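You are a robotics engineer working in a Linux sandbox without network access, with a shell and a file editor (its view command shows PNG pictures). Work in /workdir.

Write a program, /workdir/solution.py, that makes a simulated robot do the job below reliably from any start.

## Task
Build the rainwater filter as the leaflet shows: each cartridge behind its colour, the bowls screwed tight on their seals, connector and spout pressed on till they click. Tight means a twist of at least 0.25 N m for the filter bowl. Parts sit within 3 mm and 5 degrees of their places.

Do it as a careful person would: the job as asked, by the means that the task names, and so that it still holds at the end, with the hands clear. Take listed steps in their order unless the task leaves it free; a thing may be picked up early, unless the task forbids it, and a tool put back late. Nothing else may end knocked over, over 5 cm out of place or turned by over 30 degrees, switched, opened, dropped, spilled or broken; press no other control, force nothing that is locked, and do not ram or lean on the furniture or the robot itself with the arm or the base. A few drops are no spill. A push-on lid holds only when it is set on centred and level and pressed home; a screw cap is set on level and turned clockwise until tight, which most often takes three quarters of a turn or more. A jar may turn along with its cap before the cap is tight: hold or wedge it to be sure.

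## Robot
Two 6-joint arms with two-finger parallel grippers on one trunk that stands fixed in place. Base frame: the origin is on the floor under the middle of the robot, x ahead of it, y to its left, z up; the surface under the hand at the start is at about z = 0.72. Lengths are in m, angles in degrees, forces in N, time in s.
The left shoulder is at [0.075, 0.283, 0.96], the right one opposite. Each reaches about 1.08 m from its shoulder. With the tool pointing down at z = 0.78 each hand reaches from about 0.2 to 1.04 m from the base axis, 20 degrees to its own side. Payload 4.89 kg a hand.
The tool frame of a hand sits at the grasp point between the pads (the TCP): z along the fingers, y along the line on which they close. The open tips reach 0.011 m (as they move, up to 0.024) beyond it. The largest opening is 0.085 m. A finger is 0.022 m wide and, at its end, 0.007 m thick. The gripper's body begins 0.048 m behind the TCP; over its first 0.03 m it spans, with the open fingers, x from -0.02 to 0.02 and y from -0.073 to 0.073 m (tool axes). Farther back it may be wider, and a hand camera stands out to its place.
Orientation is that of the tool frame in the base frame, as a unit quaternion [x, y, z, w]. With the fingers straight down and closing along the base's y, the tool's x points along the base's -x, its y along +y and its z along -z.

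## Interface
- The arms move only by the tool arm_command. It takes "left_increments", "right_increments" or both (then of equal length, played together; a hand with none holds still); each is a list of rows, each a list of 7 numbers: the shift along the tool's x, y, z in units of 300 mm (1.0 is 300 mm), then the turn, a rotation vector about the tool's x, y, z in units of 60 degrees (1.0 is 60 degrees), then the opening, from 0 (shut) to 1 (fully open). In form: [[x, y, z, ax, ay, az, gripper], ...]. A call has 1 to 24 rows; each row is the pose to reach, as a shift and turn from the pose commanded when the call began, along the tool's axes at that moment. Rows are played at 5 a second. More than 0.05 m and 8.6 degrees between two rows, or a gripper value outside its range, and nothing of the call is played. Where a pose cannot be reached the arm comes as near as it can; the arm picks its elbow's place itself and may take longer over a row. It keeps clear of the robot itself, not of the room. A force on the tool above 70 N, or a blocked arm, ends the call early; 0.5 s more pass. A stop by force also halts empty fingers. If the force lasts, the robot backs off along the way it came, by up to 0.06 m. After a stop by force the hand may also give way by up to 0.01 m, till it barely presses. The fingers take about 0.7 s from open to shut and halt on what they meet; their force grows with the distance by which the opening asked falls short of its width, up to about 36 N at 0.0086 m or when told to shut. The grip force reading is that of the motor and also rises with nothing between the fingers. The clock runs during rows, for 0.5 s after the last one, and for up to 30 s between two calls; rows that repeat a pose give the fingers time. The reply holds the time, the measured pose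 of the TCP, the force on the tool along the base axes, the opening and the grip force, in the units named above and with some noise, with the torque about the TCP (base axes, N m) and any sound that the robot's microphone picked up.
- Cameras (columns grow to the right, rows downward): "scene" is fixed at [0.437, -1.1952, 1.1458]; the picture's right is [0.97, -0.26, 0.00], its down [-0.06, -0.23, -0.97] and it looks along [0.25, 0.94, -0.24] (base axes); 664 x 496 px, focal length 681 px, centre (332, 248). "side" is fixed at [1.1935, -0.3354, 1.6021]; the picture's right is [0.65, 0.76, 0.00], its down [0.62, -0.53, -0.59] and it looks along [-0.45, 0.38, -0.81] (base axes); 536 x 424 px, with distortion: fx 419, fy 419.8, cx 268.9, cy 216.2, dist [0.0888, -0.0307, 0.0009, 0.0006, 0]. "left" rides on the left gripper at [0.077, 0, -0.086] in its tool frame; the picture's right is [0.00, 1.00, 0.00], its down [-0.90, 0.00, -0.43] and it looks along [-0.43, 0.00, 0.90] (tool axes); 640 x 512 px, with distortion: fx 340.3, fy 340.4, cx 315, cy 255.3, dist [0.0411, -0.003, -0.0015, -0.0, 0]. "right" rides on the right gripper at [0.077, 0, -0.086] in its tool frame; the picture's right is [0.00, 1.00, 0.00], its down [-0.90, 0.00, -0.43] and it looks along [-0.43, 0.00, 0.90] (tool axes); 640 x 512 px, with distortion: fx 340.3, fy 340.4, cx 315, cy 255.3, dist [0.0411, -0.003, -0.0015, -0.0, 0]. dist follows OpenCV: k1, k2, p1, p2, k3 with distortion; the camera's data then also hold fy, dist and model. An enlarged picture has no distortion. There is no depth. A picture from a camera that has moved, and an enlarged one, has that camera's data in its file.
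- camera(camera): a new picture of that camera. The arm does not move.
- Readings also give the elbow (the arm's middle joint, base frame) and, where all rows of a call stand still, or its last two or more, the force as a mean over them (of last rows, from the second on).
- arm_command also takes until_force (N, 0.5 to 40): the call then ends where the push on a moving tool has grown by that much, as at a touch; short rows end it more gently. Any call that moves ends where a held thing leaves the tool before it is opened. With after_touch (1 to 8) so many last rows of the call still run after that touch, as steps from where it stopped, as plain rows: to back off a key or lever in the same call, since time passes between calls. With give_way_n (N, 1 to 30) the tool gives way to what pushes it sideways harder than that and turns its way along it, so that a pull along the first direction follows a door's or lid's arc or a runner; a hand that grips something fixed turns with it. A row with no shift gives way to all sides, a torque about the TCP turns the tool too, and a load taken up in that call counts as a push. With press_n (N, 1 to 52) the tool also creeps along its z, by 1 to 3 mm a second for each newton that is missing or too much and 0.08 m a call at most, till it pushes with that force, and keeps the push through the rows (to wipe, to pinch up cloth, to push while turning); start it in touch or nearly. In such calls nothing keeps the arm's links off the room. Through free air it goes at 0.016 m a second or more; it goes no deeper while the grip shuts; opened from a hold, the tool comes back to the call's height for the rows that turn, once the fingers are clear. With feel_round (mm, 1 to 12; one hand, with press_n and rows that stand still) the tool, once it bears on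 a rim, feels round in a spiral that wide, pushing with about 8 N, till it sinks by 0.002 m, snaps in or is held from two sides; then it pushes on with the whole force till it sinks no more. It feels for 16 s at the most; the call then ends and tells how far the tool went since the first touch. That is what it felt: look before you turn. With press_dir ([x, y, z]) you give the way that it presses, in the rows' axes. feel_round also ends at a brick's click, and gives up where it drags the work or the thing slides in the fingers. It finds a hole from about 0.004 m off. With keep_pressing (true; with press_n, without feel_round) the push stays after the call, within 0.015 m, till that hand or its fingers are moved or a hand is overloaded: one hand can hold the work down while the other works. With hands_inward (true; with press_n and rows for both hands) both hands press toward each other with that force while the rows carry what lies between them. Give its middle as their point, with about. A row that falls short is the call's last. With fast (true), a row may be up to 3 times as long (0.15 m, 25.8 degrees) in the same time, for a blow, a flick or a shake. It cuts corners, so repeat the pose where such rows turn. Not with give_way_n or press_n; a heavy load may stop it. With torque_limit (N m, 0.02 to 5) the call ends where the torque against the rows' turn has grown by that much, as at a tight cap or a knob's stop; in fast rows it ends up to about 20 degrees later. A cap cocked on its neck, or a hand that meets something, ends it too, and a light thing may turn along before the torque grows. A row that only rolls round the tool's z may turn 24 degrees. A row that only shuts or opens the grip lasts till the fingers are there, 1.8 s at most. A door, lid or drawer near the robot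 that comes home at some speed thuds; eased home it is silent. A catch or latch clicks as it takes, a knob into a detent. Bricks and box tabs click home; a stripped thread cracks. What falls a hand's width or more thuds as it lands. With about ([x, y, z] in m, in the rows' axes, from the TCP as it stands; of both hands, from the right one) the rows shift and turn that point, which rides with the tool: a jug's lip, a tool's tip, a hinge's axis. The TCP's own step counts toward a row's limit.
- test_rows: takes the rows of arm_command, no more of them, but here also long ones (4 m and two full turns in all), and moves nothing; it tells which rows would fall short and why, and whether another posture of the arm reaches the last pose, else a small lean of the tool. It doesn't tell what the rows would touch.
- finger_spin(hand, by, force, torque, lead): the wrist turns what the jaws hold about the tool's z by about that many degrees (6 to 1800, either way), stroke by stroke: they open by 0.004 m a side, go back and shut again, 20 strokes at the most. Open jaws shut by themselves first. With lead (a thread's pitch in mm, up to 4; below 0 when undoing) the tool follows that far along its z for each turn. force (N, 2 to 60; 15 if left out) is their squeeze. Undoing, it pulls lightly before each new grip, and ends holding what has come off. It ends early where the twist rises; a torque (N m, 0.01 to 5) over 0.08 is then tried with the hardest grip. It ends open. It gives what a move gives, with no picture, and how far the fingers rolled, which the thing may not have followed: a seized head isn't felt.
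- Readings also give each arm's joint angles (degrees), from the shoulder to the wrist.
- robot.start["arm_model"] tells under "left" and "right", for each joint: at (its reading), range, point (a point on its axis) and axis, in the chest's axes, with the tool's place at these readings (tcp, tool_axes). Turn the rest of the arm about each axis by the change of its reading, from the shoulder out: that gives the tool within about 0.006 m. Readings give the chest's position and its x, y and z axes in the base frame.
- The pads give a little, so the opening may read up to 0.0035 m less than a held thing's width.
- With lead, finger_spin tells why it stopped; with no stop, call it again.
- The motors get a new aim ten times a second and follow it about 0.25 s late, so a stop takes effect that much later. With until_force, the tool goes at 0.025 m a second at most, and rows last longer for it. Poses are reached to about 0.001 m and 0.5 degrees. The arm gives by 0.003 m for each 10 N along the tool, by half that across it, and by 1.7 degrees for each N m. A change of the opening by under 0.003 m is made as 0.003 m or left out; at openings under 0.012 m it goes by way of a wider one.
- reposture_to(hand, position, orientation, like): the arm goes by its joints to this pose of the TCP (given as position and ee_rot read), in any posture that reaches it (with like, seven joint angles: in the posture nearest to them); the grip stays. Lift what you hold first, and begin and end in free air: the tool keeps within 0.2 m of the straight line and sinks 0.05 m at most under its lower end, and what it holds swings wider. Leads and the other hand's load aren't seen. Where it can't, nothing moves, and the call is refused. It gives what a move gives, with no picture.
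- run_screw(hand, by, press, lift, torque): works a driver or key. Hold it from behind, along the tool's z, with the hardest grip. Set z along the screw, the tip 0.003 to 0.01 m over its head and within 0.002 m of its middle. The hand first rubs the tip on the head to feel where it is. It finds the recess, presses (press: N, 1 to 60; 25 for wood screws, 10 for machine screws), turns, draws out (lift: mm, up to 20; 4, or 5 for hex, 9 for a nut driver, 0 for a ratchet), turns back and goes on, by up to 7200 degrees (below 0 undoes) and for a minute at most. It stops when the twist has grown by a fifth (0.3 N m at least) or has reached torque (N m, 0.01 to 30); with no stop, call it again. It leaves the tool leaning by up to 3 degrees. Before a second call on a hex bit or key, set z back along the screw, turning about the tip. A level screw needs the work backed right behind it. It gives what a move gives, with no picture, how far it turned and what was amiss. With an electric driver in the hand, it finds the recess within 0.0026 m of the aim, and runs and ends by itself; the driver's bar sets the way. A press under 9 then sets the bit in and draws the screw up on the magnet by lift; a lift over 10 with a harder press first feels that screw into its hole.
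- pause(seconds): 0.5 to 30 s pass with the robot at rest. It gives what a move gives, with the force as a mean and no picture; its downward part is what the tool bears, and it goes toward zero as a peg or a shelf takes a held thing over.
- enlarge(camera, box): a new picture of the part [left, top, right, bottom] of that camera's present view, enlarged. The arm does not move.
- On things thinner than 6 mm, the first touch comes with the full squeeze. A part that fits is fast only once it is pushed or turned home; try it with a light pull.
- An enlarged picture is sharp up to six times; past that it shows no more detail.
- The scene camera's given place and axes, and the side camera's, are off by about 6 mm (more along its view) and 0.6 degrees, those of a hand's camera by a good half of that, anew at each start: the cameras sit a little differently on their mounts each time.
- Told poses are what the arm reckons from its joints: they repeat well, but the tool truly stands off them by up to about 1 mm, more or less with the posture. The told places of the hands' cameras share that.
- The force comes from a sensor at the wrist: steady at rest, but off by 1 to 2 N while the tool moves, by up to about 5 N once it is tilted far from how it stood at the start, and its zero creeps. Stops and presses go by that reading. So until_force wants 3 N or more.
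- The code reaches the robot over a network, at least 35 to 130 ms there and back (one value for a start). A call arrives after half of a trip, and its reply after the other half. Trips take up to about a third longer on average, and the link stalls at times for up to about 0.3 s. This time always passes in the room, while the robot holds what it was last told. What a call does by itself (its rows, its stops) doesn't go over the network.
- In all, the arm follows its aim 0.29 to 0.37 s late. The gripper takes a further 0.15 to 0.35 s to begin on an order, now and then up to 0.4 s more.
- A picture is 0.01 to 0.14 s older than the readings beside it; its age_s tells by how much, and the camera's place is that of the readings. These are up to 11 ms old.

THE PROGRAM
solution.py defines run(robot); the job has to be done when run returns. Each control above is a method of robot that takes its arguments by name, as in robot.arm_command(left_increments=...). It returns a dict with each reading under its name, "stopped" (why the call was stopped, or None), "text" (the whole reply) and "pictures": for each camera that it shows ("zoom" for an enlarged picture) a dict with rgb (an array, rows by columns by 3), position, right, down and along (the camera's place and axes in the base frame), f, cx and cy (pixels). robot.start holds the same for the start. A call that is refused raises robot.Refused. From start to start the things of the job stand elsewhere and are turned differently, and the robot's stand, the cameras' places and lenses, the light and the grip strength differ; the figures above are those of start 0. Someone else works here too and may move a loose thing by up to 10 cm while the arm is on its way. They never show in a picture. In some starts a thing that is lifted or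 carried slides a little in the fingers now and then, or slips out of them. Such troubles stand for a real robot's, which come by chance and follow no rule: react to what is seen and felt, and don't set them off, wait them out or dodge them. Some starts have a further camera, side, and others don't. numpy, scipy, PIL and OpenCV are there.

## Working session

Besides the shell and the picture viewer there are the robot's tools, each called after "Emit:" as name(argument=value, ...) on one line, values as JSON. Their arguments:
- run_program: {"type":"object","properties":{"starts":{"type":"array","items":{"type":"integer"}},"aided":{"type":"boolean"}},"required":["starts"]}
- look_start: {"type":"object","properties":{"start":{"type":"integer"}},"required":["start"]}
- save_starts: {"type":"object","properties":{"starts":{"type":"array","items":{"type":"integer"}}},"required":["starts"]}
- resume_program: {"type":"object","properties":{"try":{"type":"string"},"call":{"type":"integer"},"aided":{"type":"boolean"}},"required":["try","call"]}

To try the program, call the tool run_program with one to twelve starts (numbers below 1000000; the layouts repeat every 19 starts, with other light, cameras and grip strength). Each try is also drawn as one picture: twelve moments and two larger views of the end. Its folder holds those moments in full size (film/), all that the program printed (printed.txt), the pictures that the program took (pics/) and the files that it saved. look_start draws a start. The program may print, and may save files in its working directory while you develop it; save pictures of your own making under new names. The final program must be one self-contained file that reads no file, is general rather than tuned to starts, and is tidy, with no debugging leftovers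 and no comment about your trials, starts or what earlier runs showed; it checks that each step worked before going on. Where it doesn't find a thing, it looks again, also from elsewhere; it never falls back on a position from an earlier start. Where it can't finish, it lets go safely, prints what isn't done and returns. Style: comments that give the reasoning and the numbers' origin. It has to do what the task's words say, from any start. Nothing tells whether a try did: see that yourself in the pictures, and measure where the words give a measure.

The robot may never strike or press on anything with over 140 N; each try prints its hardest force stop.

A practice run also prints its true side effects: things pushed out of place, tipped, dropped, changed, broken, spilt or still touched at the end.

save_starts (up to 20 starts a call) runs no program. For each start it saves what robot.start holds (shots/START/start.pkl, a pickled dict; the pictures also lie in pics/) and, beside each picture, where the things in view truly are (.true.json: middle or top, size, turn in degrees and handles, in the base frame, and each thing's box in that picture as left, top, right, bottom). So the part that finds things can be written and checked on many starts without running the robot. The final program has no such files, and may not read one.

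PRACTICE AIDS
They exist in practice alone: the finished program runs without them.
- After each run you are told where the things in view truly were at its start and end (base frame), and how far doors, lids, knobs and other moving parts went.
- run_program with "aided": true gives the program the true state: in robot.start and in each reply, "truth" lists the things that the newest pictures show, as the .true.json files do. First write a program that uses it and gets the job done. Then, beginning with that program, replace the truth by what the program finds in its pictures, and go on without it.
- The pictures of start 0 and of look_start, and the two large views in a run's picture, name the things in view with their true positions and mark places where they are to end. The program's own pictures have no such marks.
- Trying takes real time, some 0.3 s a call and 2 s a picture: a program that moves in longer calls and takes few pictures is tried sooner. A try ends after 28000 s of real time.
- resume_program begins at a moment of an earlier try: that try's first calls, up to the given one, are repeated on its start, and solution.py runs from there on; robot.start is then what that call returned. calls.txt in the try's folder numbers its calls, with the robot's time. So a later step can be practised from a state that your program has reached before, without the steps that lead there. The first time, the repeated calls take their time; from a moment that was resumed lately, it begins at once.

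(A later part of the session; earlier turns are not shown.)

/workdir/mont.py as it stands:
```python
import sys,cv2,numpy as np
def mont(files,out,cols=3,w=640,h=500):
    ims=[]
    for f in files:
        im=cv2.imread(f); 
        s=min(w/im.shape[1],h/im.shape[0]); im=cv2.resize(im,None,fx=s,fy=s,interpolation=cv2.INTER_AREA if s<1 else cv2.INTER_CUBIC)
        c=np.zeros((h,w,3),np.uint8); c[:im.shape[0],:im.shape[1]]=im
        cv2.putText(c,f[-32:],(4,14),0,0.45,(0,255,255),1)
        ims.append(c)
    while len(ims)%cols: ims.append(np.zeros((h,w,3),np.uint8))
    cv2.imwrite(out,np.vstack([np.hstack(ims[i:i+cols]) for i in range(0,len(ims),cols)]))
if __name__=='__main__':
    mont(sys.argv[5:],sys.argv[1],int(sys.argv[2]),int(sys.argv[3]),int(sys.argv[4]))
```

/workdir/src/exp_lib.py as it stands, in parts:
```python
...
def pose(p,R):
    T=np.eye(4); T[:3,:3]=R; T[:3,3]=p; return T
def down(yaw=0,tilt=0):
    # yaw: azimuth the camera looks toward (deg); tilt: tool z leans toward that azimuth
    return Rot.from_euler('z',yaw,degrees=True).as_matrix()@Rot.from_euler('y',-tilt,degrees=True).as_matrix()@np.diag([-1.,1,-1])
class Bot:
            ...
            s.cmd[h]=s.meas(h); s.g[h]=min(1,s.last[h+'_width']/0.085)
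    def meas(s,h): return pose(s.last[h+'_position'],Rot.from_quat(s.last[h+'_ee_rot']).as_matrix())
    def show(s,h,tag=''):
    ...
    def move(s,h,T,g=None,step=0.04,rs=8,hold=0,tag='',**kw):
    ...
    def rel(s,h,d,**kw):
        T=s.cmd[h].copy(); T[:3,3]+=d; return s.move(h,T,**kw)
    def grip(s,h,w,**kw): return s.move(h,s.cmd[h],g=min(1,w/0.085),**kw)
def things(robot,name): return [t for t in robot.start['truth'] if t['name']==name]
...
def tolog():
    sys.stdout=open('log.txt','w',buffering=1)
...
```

```bash
cd /workdir; d=$(ls -d runs/* | tail -1); cat $d/log.txt | cut -c1-220; ls $d/pics/*png; python3 mont.py v/a.png 3 664 512 $(ls $d/pics/*png | tail -n +5 | head -9); python3 mont.py v/b.png 4 500 400 $(ls $d/pics/*png | tail -n +14)
```

```text
 real 2.9 t 2.9 p [0.5501, -0.38, 0.9298] F [0.4, 0.1, 0.3] T [-0.02, 0.06, 0.0] w 0.0853 g 0.0 stop None ["right joints allow a turn about the tool's z of: [250.0, -90.0]"]
 real 1.6 t 4.5 p [0.5501, -0.3799, 0.9299] F [0.3, 0.2, 0.4] T [-0.02, 0.05, 0.01] w 0.0853 g 0.1 stop None ["right joints allow a turn about the tool's z of: [250.0, -90.0]"]
 real 1.8 t 6.8 p [0.5501, -0.3799, 0.9299] F [0.2, 0.3, 0.5] T [-0.04, 0.03, -0.01] w 0.0603 g 0.1 stop None ["right joints allow a turn about the tool's z of: [250.0, -90.0]"]
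 real 1.8 t 8.8 p [0.5501, -0.3799, 0.9299] F [0.0, 0.2, 0.5] T [-0.03, 0.01, 0.0] w 0.0304 g 0.1 stop None ["right joints allow a turn about the tool's z of: [250.0, -90.0]"]
 real 1.9 t 11.1 p [0.5501, -0.3799, 0.9299] F [0.3, 0.2, 0.3] T [-0.03, 0.04, -0.01] w 0.0 g 23.2 stop None ["right joints allow a turn about the tool's z of: [250.0, -90.0]"]
 real 2.9 t 14.7 p [0.5499, -0.3799, 0.9299] F [-0.1, 0.8, 0.5] T [-0.11, -0.01, 0.0] w 0.0853 g 0.1 stop None ["right joints allow a turn about the tool's z of: [160.0, -180.0]"]
 real 3.0 t 18.6 p [0.69, 0.01, 0.9199] F [-0.2, -0.1, 0.0] T [0.02, -0.05, 0.0] w 0.0853 g 0.0 stop None ["right joints allow a turn about the tool's z of: [150.0, -200.0]"]
 real 3.3 t 22.2 p [0.69, 0.0099, 0.9201] F [0.2, -0.1, -0.1] T [0.02, 0.03, -0.01] w 0.0853 g 0.0 stop None ["right joints allow a turn about the tool's z of: [240.0, -110.0]"]
 real 4.7 t 27.5 p [0.6901, 0.0098, 0.9205] F [0.2, 0.2, -0.1] T [-0.03, 0.01, 0.0] w 0.0853 g 0.1 stop None ["right joints allow a turn about the tool's z of: [60.0, -280.0]"]
 real 2.4 t 28.8 p [0.6901, 0.0098, 0.9205] F [-0.1, 0.1, 0.1] T [-0.02, -0.03, 0.01] w 0.0853 g 0.0 stop None ["right joints allow a turn about the tool's z of: [60.0, -290.0]"]
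 real 3.2 t 32.4 p [0.6805, 0.09, 0.8604] F [0.3, 0.1, 0.1] T [0.0, 0.03, 0.0] w 0.0853 g 0.1 stop None ["right joints allow a turn about the tool's z of: [140.0, -200.0]"]
 real 2.0 t 34.5 p [0.6004, 0.0098, 0.8605] F [0.3, 0.9, -0.1] T [-0.07, 0.0, -0.07] w 0.0853 g 0.0 stop None ["right joints allow a turn about the tool's z of: [140.0, -200.0]"]
runs/006_start5/pics/000_left.png
runs/006_start5/pics/000_right.png
runs/006_start5/pics/000_scene.png
runs/006_start5/pics/000_side.png
runs/006_start5/pics/003_zoom.png
runs/006_start5/pics/004_right.png
runs/006_start5/pics/007_zoom.png
runs/006_start5/pics/008_right.png
runs/006_start5/pics/010_zoom.png
runs/006_start5/pics/011_right.png
runs/006_start5/pics/013_zoom.png
runs/006_start5/pics/014_right.png
runs/006_start5/pics/017_zoom.png
runs/006_start5/pics/018_zoom.png
runs/006_start5/pics/019_zoom.png
runs/006_start5/pics/020_zoom.png
runs/006_start5/pics/021_zoom.png
runs/006_start5/pics/022_zoom.png
runs/006_start5/pics/023_zoom.png
runs/006_start5/pics/024_zoom.png
runs/006_start5/pics/026_right.png
runs/006_start5/pics/029_right.png
runs/006_start5/pics/033_right.png
runs/006_start5/pics/035_right.png
runs/006_start5/pics/038_right.png
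```

View /workdir/v/a.png

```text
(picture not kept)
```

View /workdir/v/b.png

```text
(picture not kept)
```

```bash
cd /workdir; cat > src/tools.py <<'E'
import json,cv2,numpy as np
from scipy.spatial.transform import Rotation as Rot
def load(path):
    p=json.load(open(path[:-4]+'.json'))
    for k in('position','right','down','along','dist'):
        if k in p: p[k]=np.array(p[k],float)
    p['rgb']=cv2.imread(path)[...,::-1].copy(); return p
def proj(pic,P):
    d=np.asarray(P,float)-pic['position']; x=d@pic['right']/(d@pic['along']); y=d@pic['down']/(d@pic['along'])
    if 'dist' in pic:
        k1,k2,p1,p2,k3=pic['dist']; r2=x*x+y*y; s=1+k1*r2+k2*r2*r2+k3*r2**3
        x,y=x*s+2*p1*x*y+p2*(r2+2*x*x),y*s+p1*(r2+2*y*y)+2*p2*x*y
    return np.stack([pic['f']*x+pic['cx'],pic.get('fy',pic['f'])*y+pic['cy']],-1)
def ortho(pic,c,ex,ey,xr,yr,res,grid=0.01):
    xs=np.arange(xr[0],xr[1],res); ys=np.arange(yr[1],yr[0],-res)
    P=np.asarray(c)+xs[None,:,None]*np.asarray(ex)+ys[:,None,None]*np.asarray(ey)
    uv=proj(pic,P).astype(np.float32); im=cv2.remap(pic['rgb'][...,::-1].copy(),uv[...,0],uv[...,1],cv2.INTER_CUBIC)
    im=(255*(im/255.)**0.7).astype(np.uint8); ov=im.copy()
    for x in np.arange(np.ceil(xr[0]/grid)*grid,xr[1],grid):
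        u=int(round((x-xr[0])/res)); cv2.line(ov,(u,0),(u,im.shape[0]),(0,255,0),1); cv2.putText(im,'%d'%round(x*1000),(u-8,12),0,0.35,(0,0,255),1);cv2.putText(ov,'%d'%round(x*1000),(u-8,12),0,0.35,(0,0,255),1)
    for y in np.arange(np.ceil(yr[0]/grid)*grid,yr[1],grid):
        v=int(round((yr[1]-y)/res)); cv2.line(ov,(0,v),(im.shape[1],v),(0,255,0),1); cv2.putText(im,'%d'%round(y*1000),(0,v+4),0,0.35,(0,0,255),1);cv2.putText(ov,'%d'%round(y*1000),(0,v+4),0,0.35,(0,0,255),1)
    return cv2.addWeighted(im,0.7,ov,0.3,0)
def facing(pic,c):
    d=np.asarray(c)-pic['position']; d[2]=0; d/=np.linalg.norm(d); return np.array([d[1],-d[0],0])
def sheet(ims,out,cols):
    h=max(i.shape[0] for i in ims); w=max(i.shape[1] for i in ims); o=[]
    for i in ims:
        c=np.zeros((h,w,3),np.uint8); c[:i.shape[0],:i.shape[1]]=i; o.append(c)
    while len(o)%cols: o.append(np.zeros((h,w,3),np.uint8))
    cv2.imwrite(out,np.vstack([np.hstack(o[i:i+cols]) for i in range(0,len(o),cols)]))
E
cat > m1.py <<'E'
import sys; sys.path.insert(0,'src')
from tools import *
d='runs/006_start5/pics/'
Z=[0,0,1]; ims=[]
def f(n,c,xr,yr,res,grid,ex=None,d=d):
    p=load(d+n+'_zoom.png'); ims.append(ortho(p,c,facing(p,c) if ex is None else ex,Z,xr,yr,res,grid))
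f('018',[0.7055,-0.137,0.72],(-.03,.03),(0.005,0.075),0.0001,0.005)
f('019',[0.701,-0.072,0.72],(-.036,.036),(0,0.084),0.00012,0.005)
f('020',[0.779,-0.365,0.72],(-.036,.036),(-0.017,0.067),0.00012,0.005)
f('022',[0.542,-0.261,0.72],(-.036,.036),(-0.02,0.064),0.00012,0.005)
f('023',[0.585,0.372,0.72],(-.06,.06),(-0.01,0.13),0.0002,0.01)
f('024',[0.565,0.186,0.72],(-.06,.06),(-0.01,0.13),0.0002,0.01)
sheet(ims,'v/a.png',3)
ims=[]
a=np.radians(70);f('003',[0.55,-0.38,0.93],(-.1,.1),(-0.04,0.24),0.0004,0.01,[np.sin(a),-np.cos(a),0])
f('010',[0.55,-0.38,0.93],(-.1,.1),(-0.04,0.24),0.0004,0.01,[np.sin(a),-np.cos(a),0])
f('013',[0.55,-0.38,0.93],(-.1,.1),(-0.04,0.24),0.0004,0.01,[np.sin(a),-np.cos(a),0])
f('017',[0.55,-0.38,0.93],(-.12,.08),(-0.04,0.24),0.0004,0.01,[np.sin(a),-np.cos(a),0])
sheet(ims,'v/b.png',4)
E
python3 m1.py
```

```text
(no output)
```

View /workdir/v/a.png

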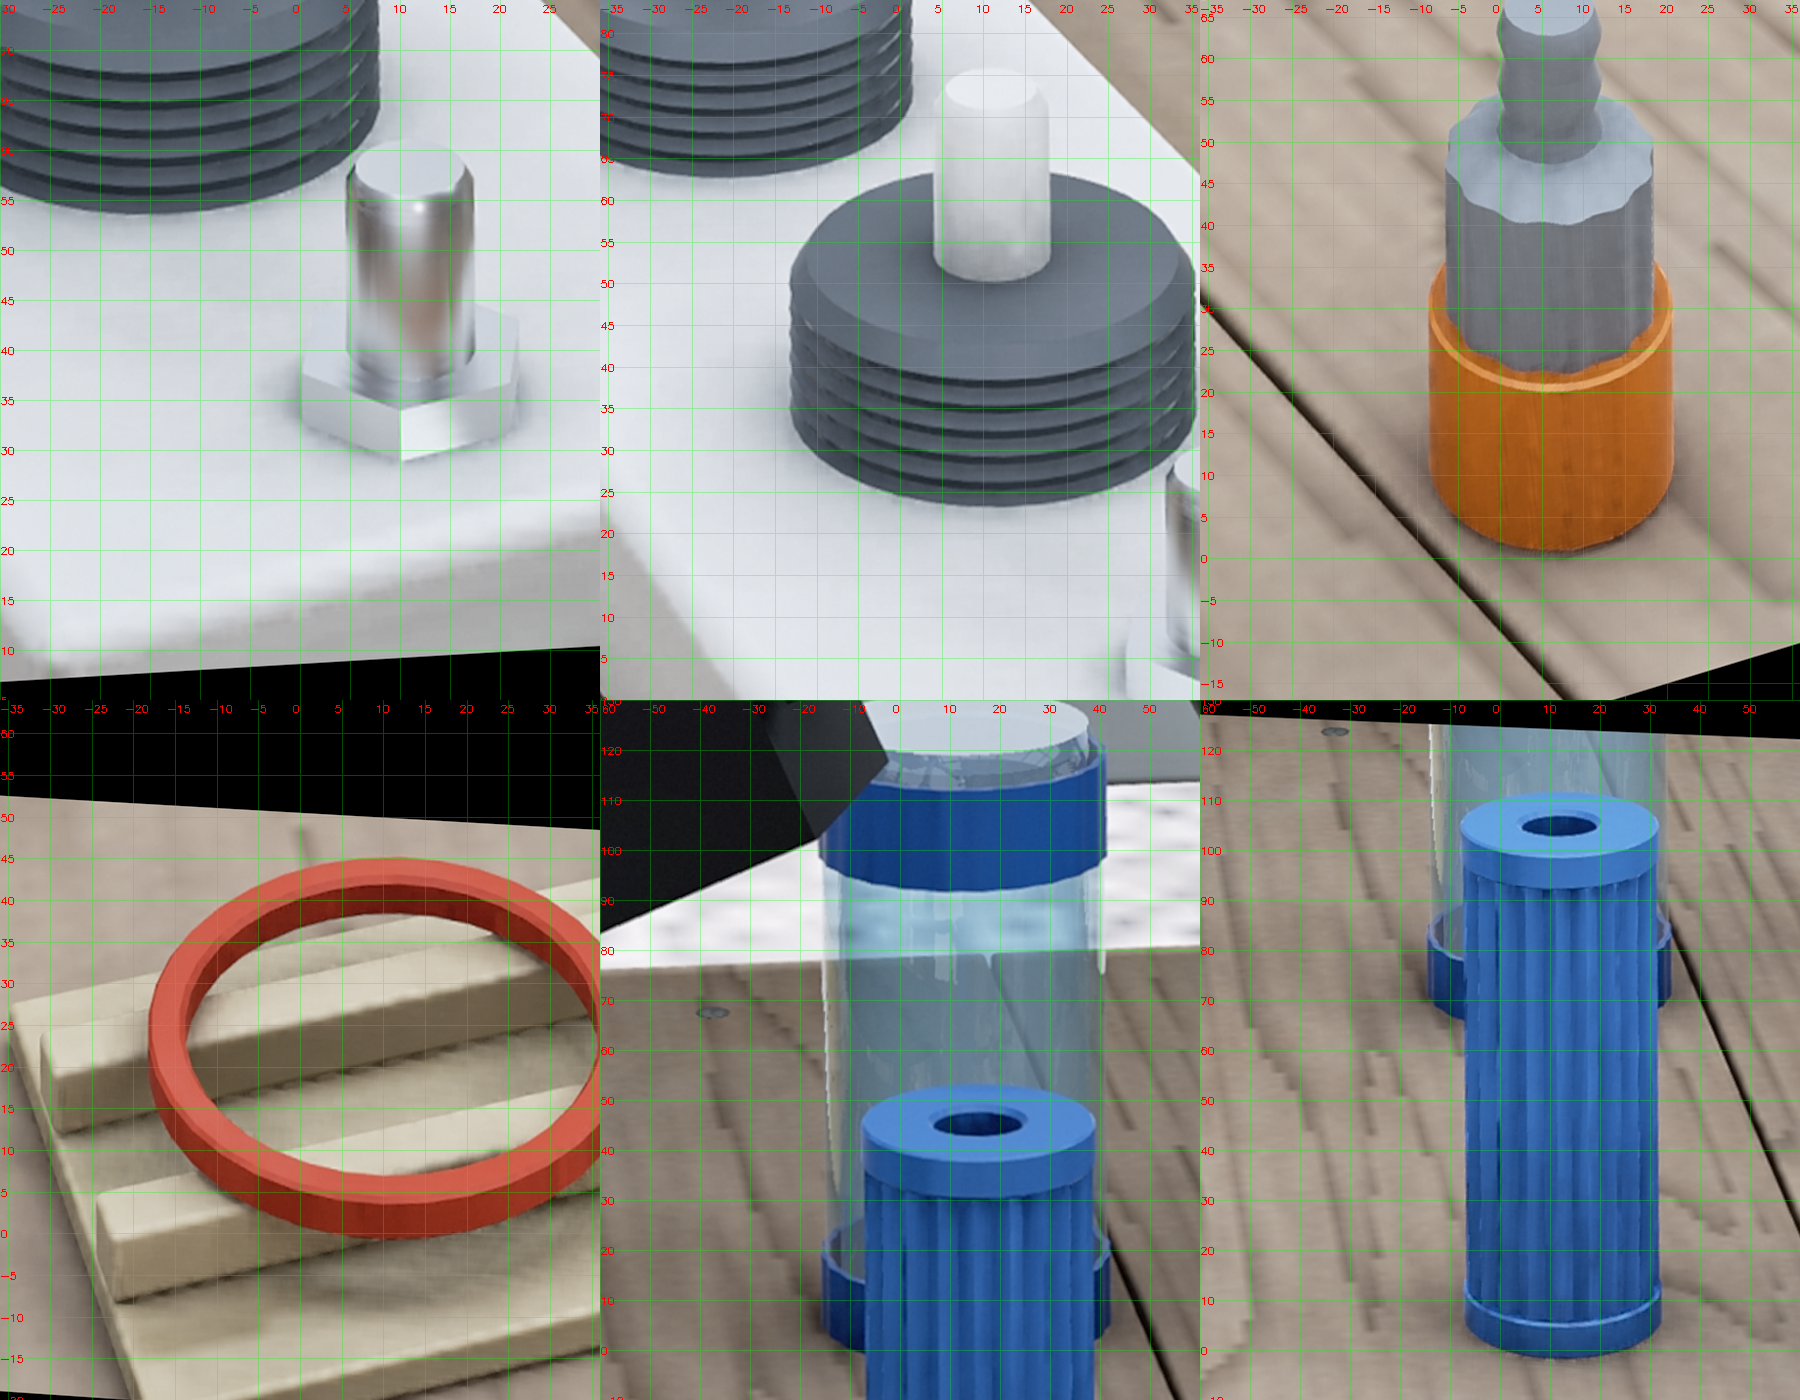

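View /workdir/v/b.png

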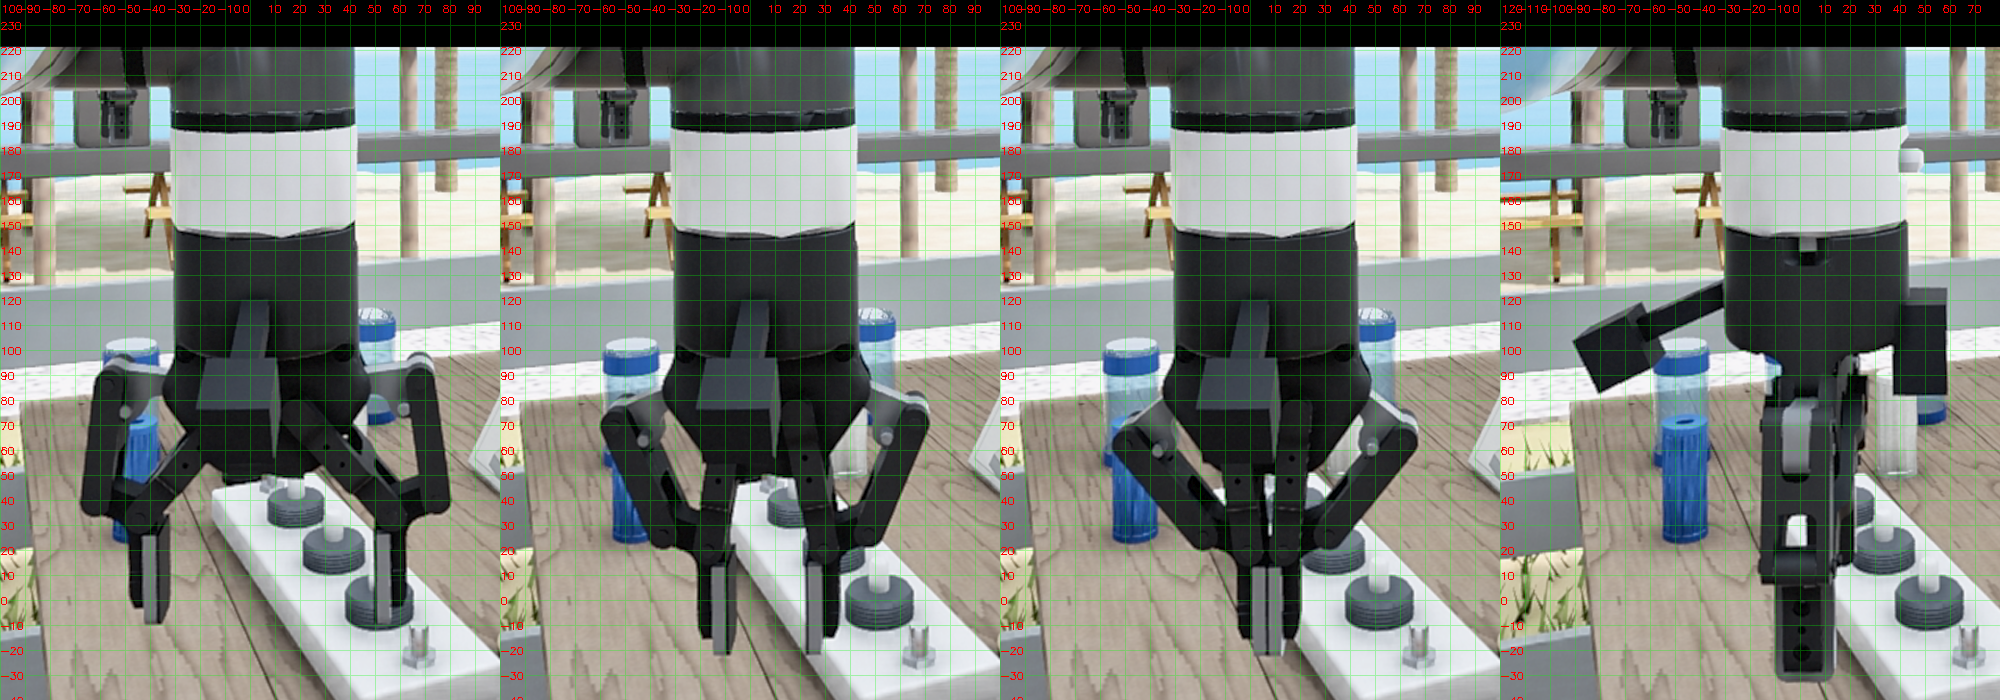

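```bash
cd /workdir; cat >> src/exp_lib.py <<'E'
def truth(b,name,cam='scene'):
    r=b.r.camera(camera=cam)
    for t in r['truth']:
        if name in t['name']: print('   truth',t['name'],t['centre'],t['size'],t['yaw'],t['tilt'],t['foot_top_z'])
    return r['truth']
def basept(robot,s,z):
    t=things(robot,'filter base')[0]; a=np.radians(t['yaw']); return np.array([t['centre'][0]+s*np.cos(a),t['centre'][1]+s*np.sin(a),z])
E
cat > m2.py <<'E'
import sys; sys.path.insert(0,'src')
from tools import *
d='runs/006_start5/pics/'
a=np.radians(94); ex=[np.cos(a),np.sin(a),0]; ey=[-np.sin(a),np.cos(a),0]
p=load(d+'026_right.png')
sheet([ortho(p,[0.695,0.013,z],ex,ey,(-.2,.2),(-.06,.06),0.00025,0.01) for z in (0.75,0.768,0.788)],'v/a.png',1)
E
python3 m2.py
cat > solution.py <<'E'
import sys,os; sys.path.insert(0,'/workdir/src')
from exp_lib import *
def run(robot):
    tolog()
    b=Bot(robot); h='right'
    c=np.array(things(robot,'bowl seal')[1]['centre'])
    b.move(h,pose([c[0],c[1],0.80],down(7)),g=0.072/0.085,hold=2)
    b.move(h,pose([c[0],c[1],0.7495],down(7)),hold=2,step=0.02)
    robot.camera(camera=h)
    for w in (0.062,0.058,0.054,0.048):
        b.grip(h,w,hold=3); robot.camera(camera=h)
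    b.grip(h,0.07,hold=3); b.grip(h,0.057,hold=3)
    b.rel(h,[0,0,0.08],hold=1); truth(b,'seal',h)
    p=basept(robot,-0.085,0.83)
    b.move(h,pose(p,down(4)),hold=2); truth(b,'seal',h)
    b.rel(h,[0,0,-0.035],hold=2); truth(b,'seal',h)
    b.rel(h,[0,0,-0.03],step=0.003,until_force=4); truth(b,'seal',h)
    b.grip(h,0.07,hold=2); b.rel(h,[0,0,0.06]); truth(b,'seal',h)
E
```

```text
(no output)
```

View /workdir/v/a.png

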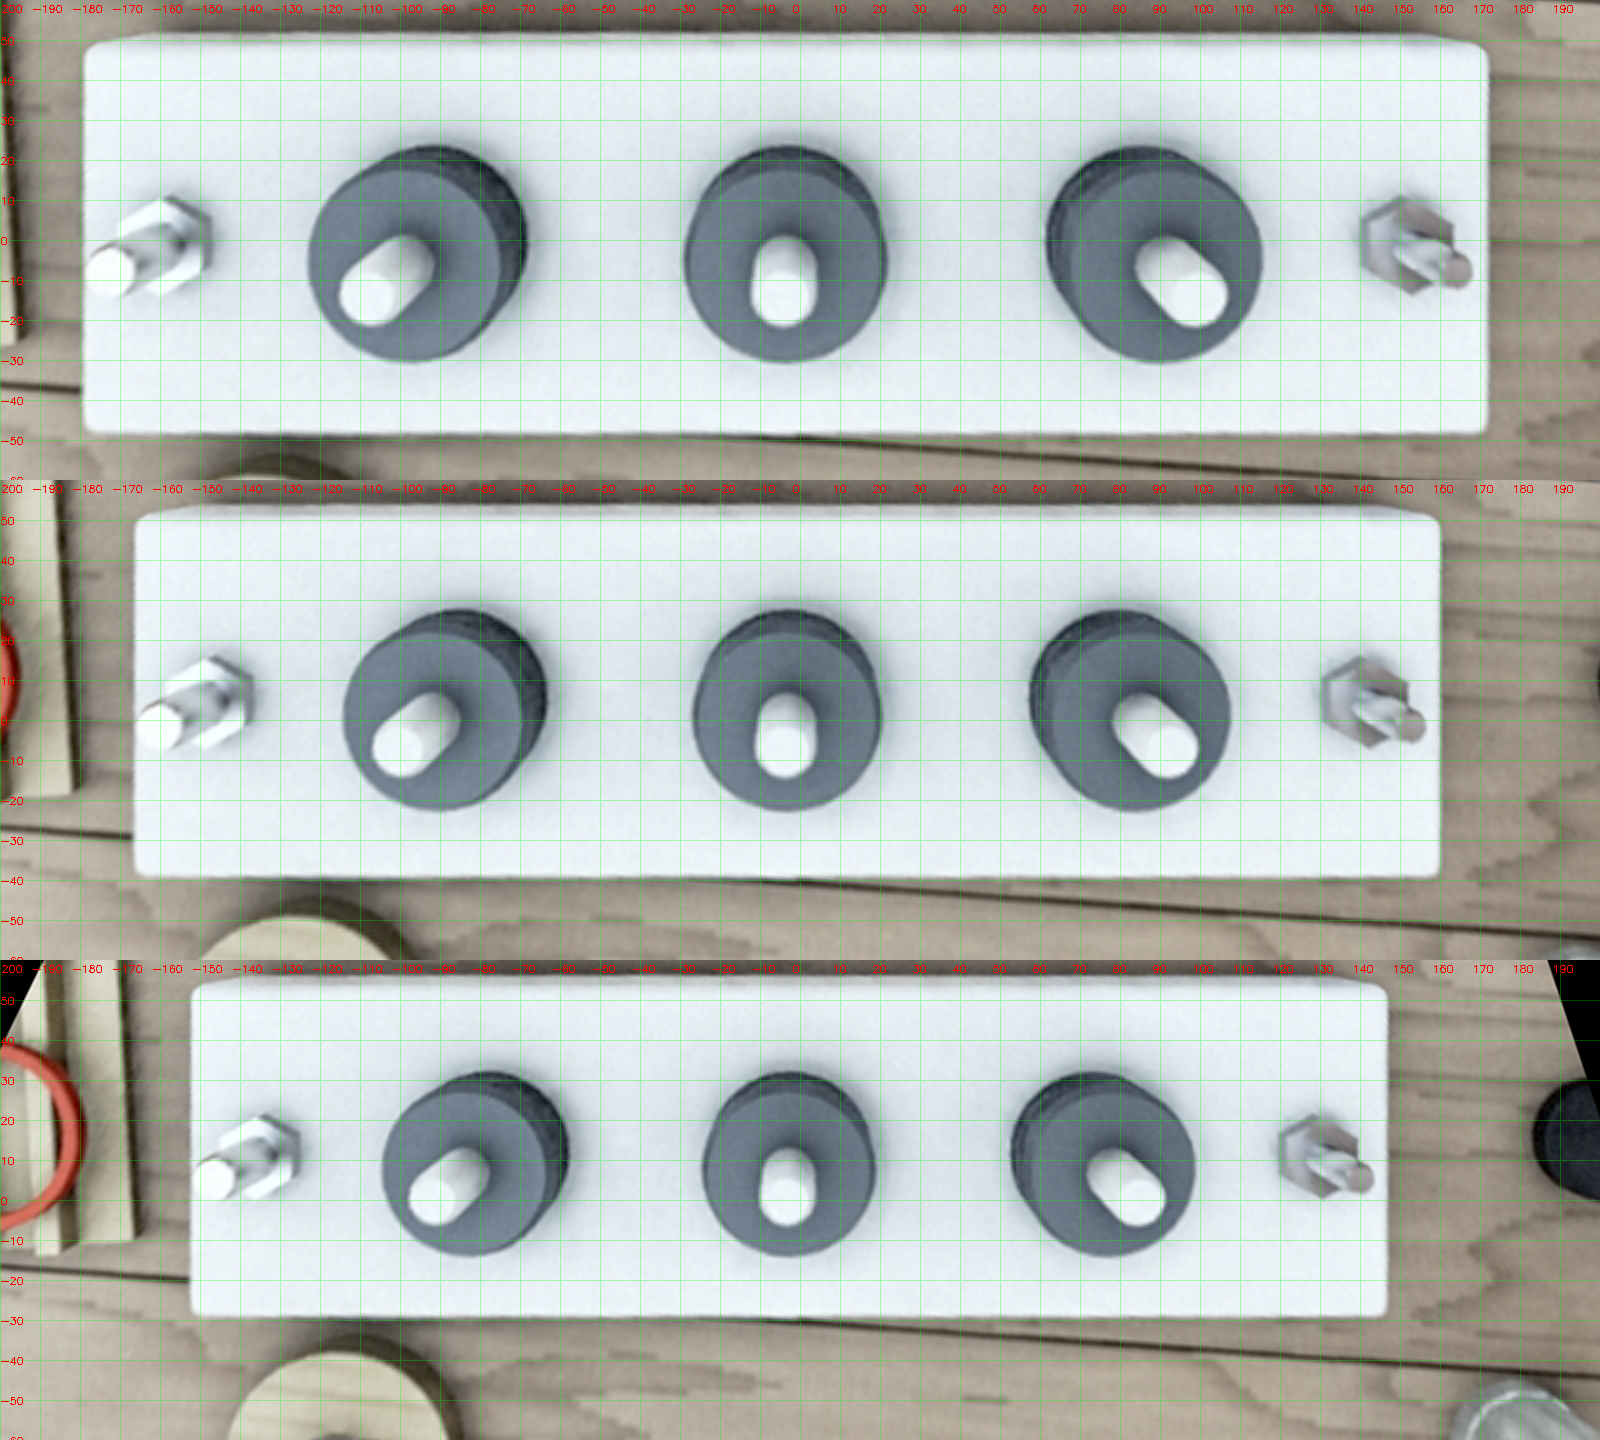

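```bash
cd /workdir; sed -i 's/-0.085,0.83/-0.09,0.83/' solution.py; cat > last.sh <<'E'
#!/bin/bash
# usage: last.sh [cols w h]  -> prints log of the newest run and tiles its pictures into v/a.png
cd /workdir; d=$(ls -d runs/* | tail -1); echo $d; sed -e 's/\["[a-z]* joints allow[^"]*"\]//; s/"[a-z]* joints allow[^"]*",\?//; s/ stop None//; s/ real [0-9.]*//' $d/log.txt | cut -c1-330; tail -5 $d/printed.txt
python3 mont.py v/a.png ${1:-4} ${2:-480} ${3:-384} $(ls $d/pics/*png | grep -v /000_)
E
chmod +x last.sh
```

```text
(no output)
```

Emit:
run_program(starts=[5], aided=true)

```text
start 5: the program ran to its end; ended at 27 s after 24 calls; force stops 0; side effects: none; picture: runs/007_start5/film.png
truly, at the start (base frame, m): filter base middle [0.695, 0.013, 0.754], turned 94.0 degrees; bowl seal middle [0.542, -0.261, 0.735], turned -83.0 degrees; white cartridge middle [0.783, 0.259, 0.77], turned 88.0 degrees; bowl seal middle [0.627, -0.25, 0.735], turned -83.0 degrees; blue cartridge middle [0.565, 0.186, 0.77], turned -54.0 degrees; bowl seal middle [0.711, -0.239, 0.735], turned -83.0 degrees; black cartridge middle [0.68, 0.278, 0.77], turned -68.0 degrees; filter bowl middle [0.585, 0.372, 0.78], turned -127.0 degrees; filter bowl middle [0.7, 0.371, 0.78], turned -119.0 degrees; filter bowl middle [0.859, 0.409, 0.78], turned -85.0 degrees; hose connector middle [0.779, -0.365, 0.748], turned 111.0 degrees; swivel spout middle [0.808, -0.149, 0.798], turned -93.0 degrees; seal rest middle [0.627, -0.25, 0.726], turned 7.0 degrees; spout stand middle [0.81, -0.124, 0.735], turned -93.0 degrees
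truly, at the end (base frame, m): filter base middle [0.695, 0.013, 0.754], turned 94.0 degrees; bowl seal middle [0.542, -0.261, 0.735], turned -83.0 degrees; white cartridge middle [0.783, 0.259, 0.77], turned 88.0 degrees; bowl seal middle [0.627, -0.25, 0.735], turned -82.0 degrees; blue cartridge middle [0.565, 0.186, 0.77], turned -54.0 degrees; bowl seal middle [0.711, -0.239, 0.735], turned -83.0 degrees; black cartridge middle [0.68, 0.278, 0.77], turned -68.0 degrees; filter bowl middle [0.585, 0.372, 0.78], turned -127.0 degrees; filter bowl middle [0.7, 0.371, 0.78], turned -119.0 degrees; filter bowl middle [0.859, 0.409, 0.78], turned -85.0 degrees; hose connector middle [0.779, -0.365, 0.748], turned 111.0 degrees; swivel spout middle [0.808, -0.149, 0.798], turned -93.0 degrees; spout stand middle [0.81, -0.124, 0.735], turned -93.0 degrees; seal rest middle [0.627, -0.25, 0.726], turned 7.0 degrees; filter leaflet middle [0.997, 0.021, 0.853], turned -90.0 degrees
```

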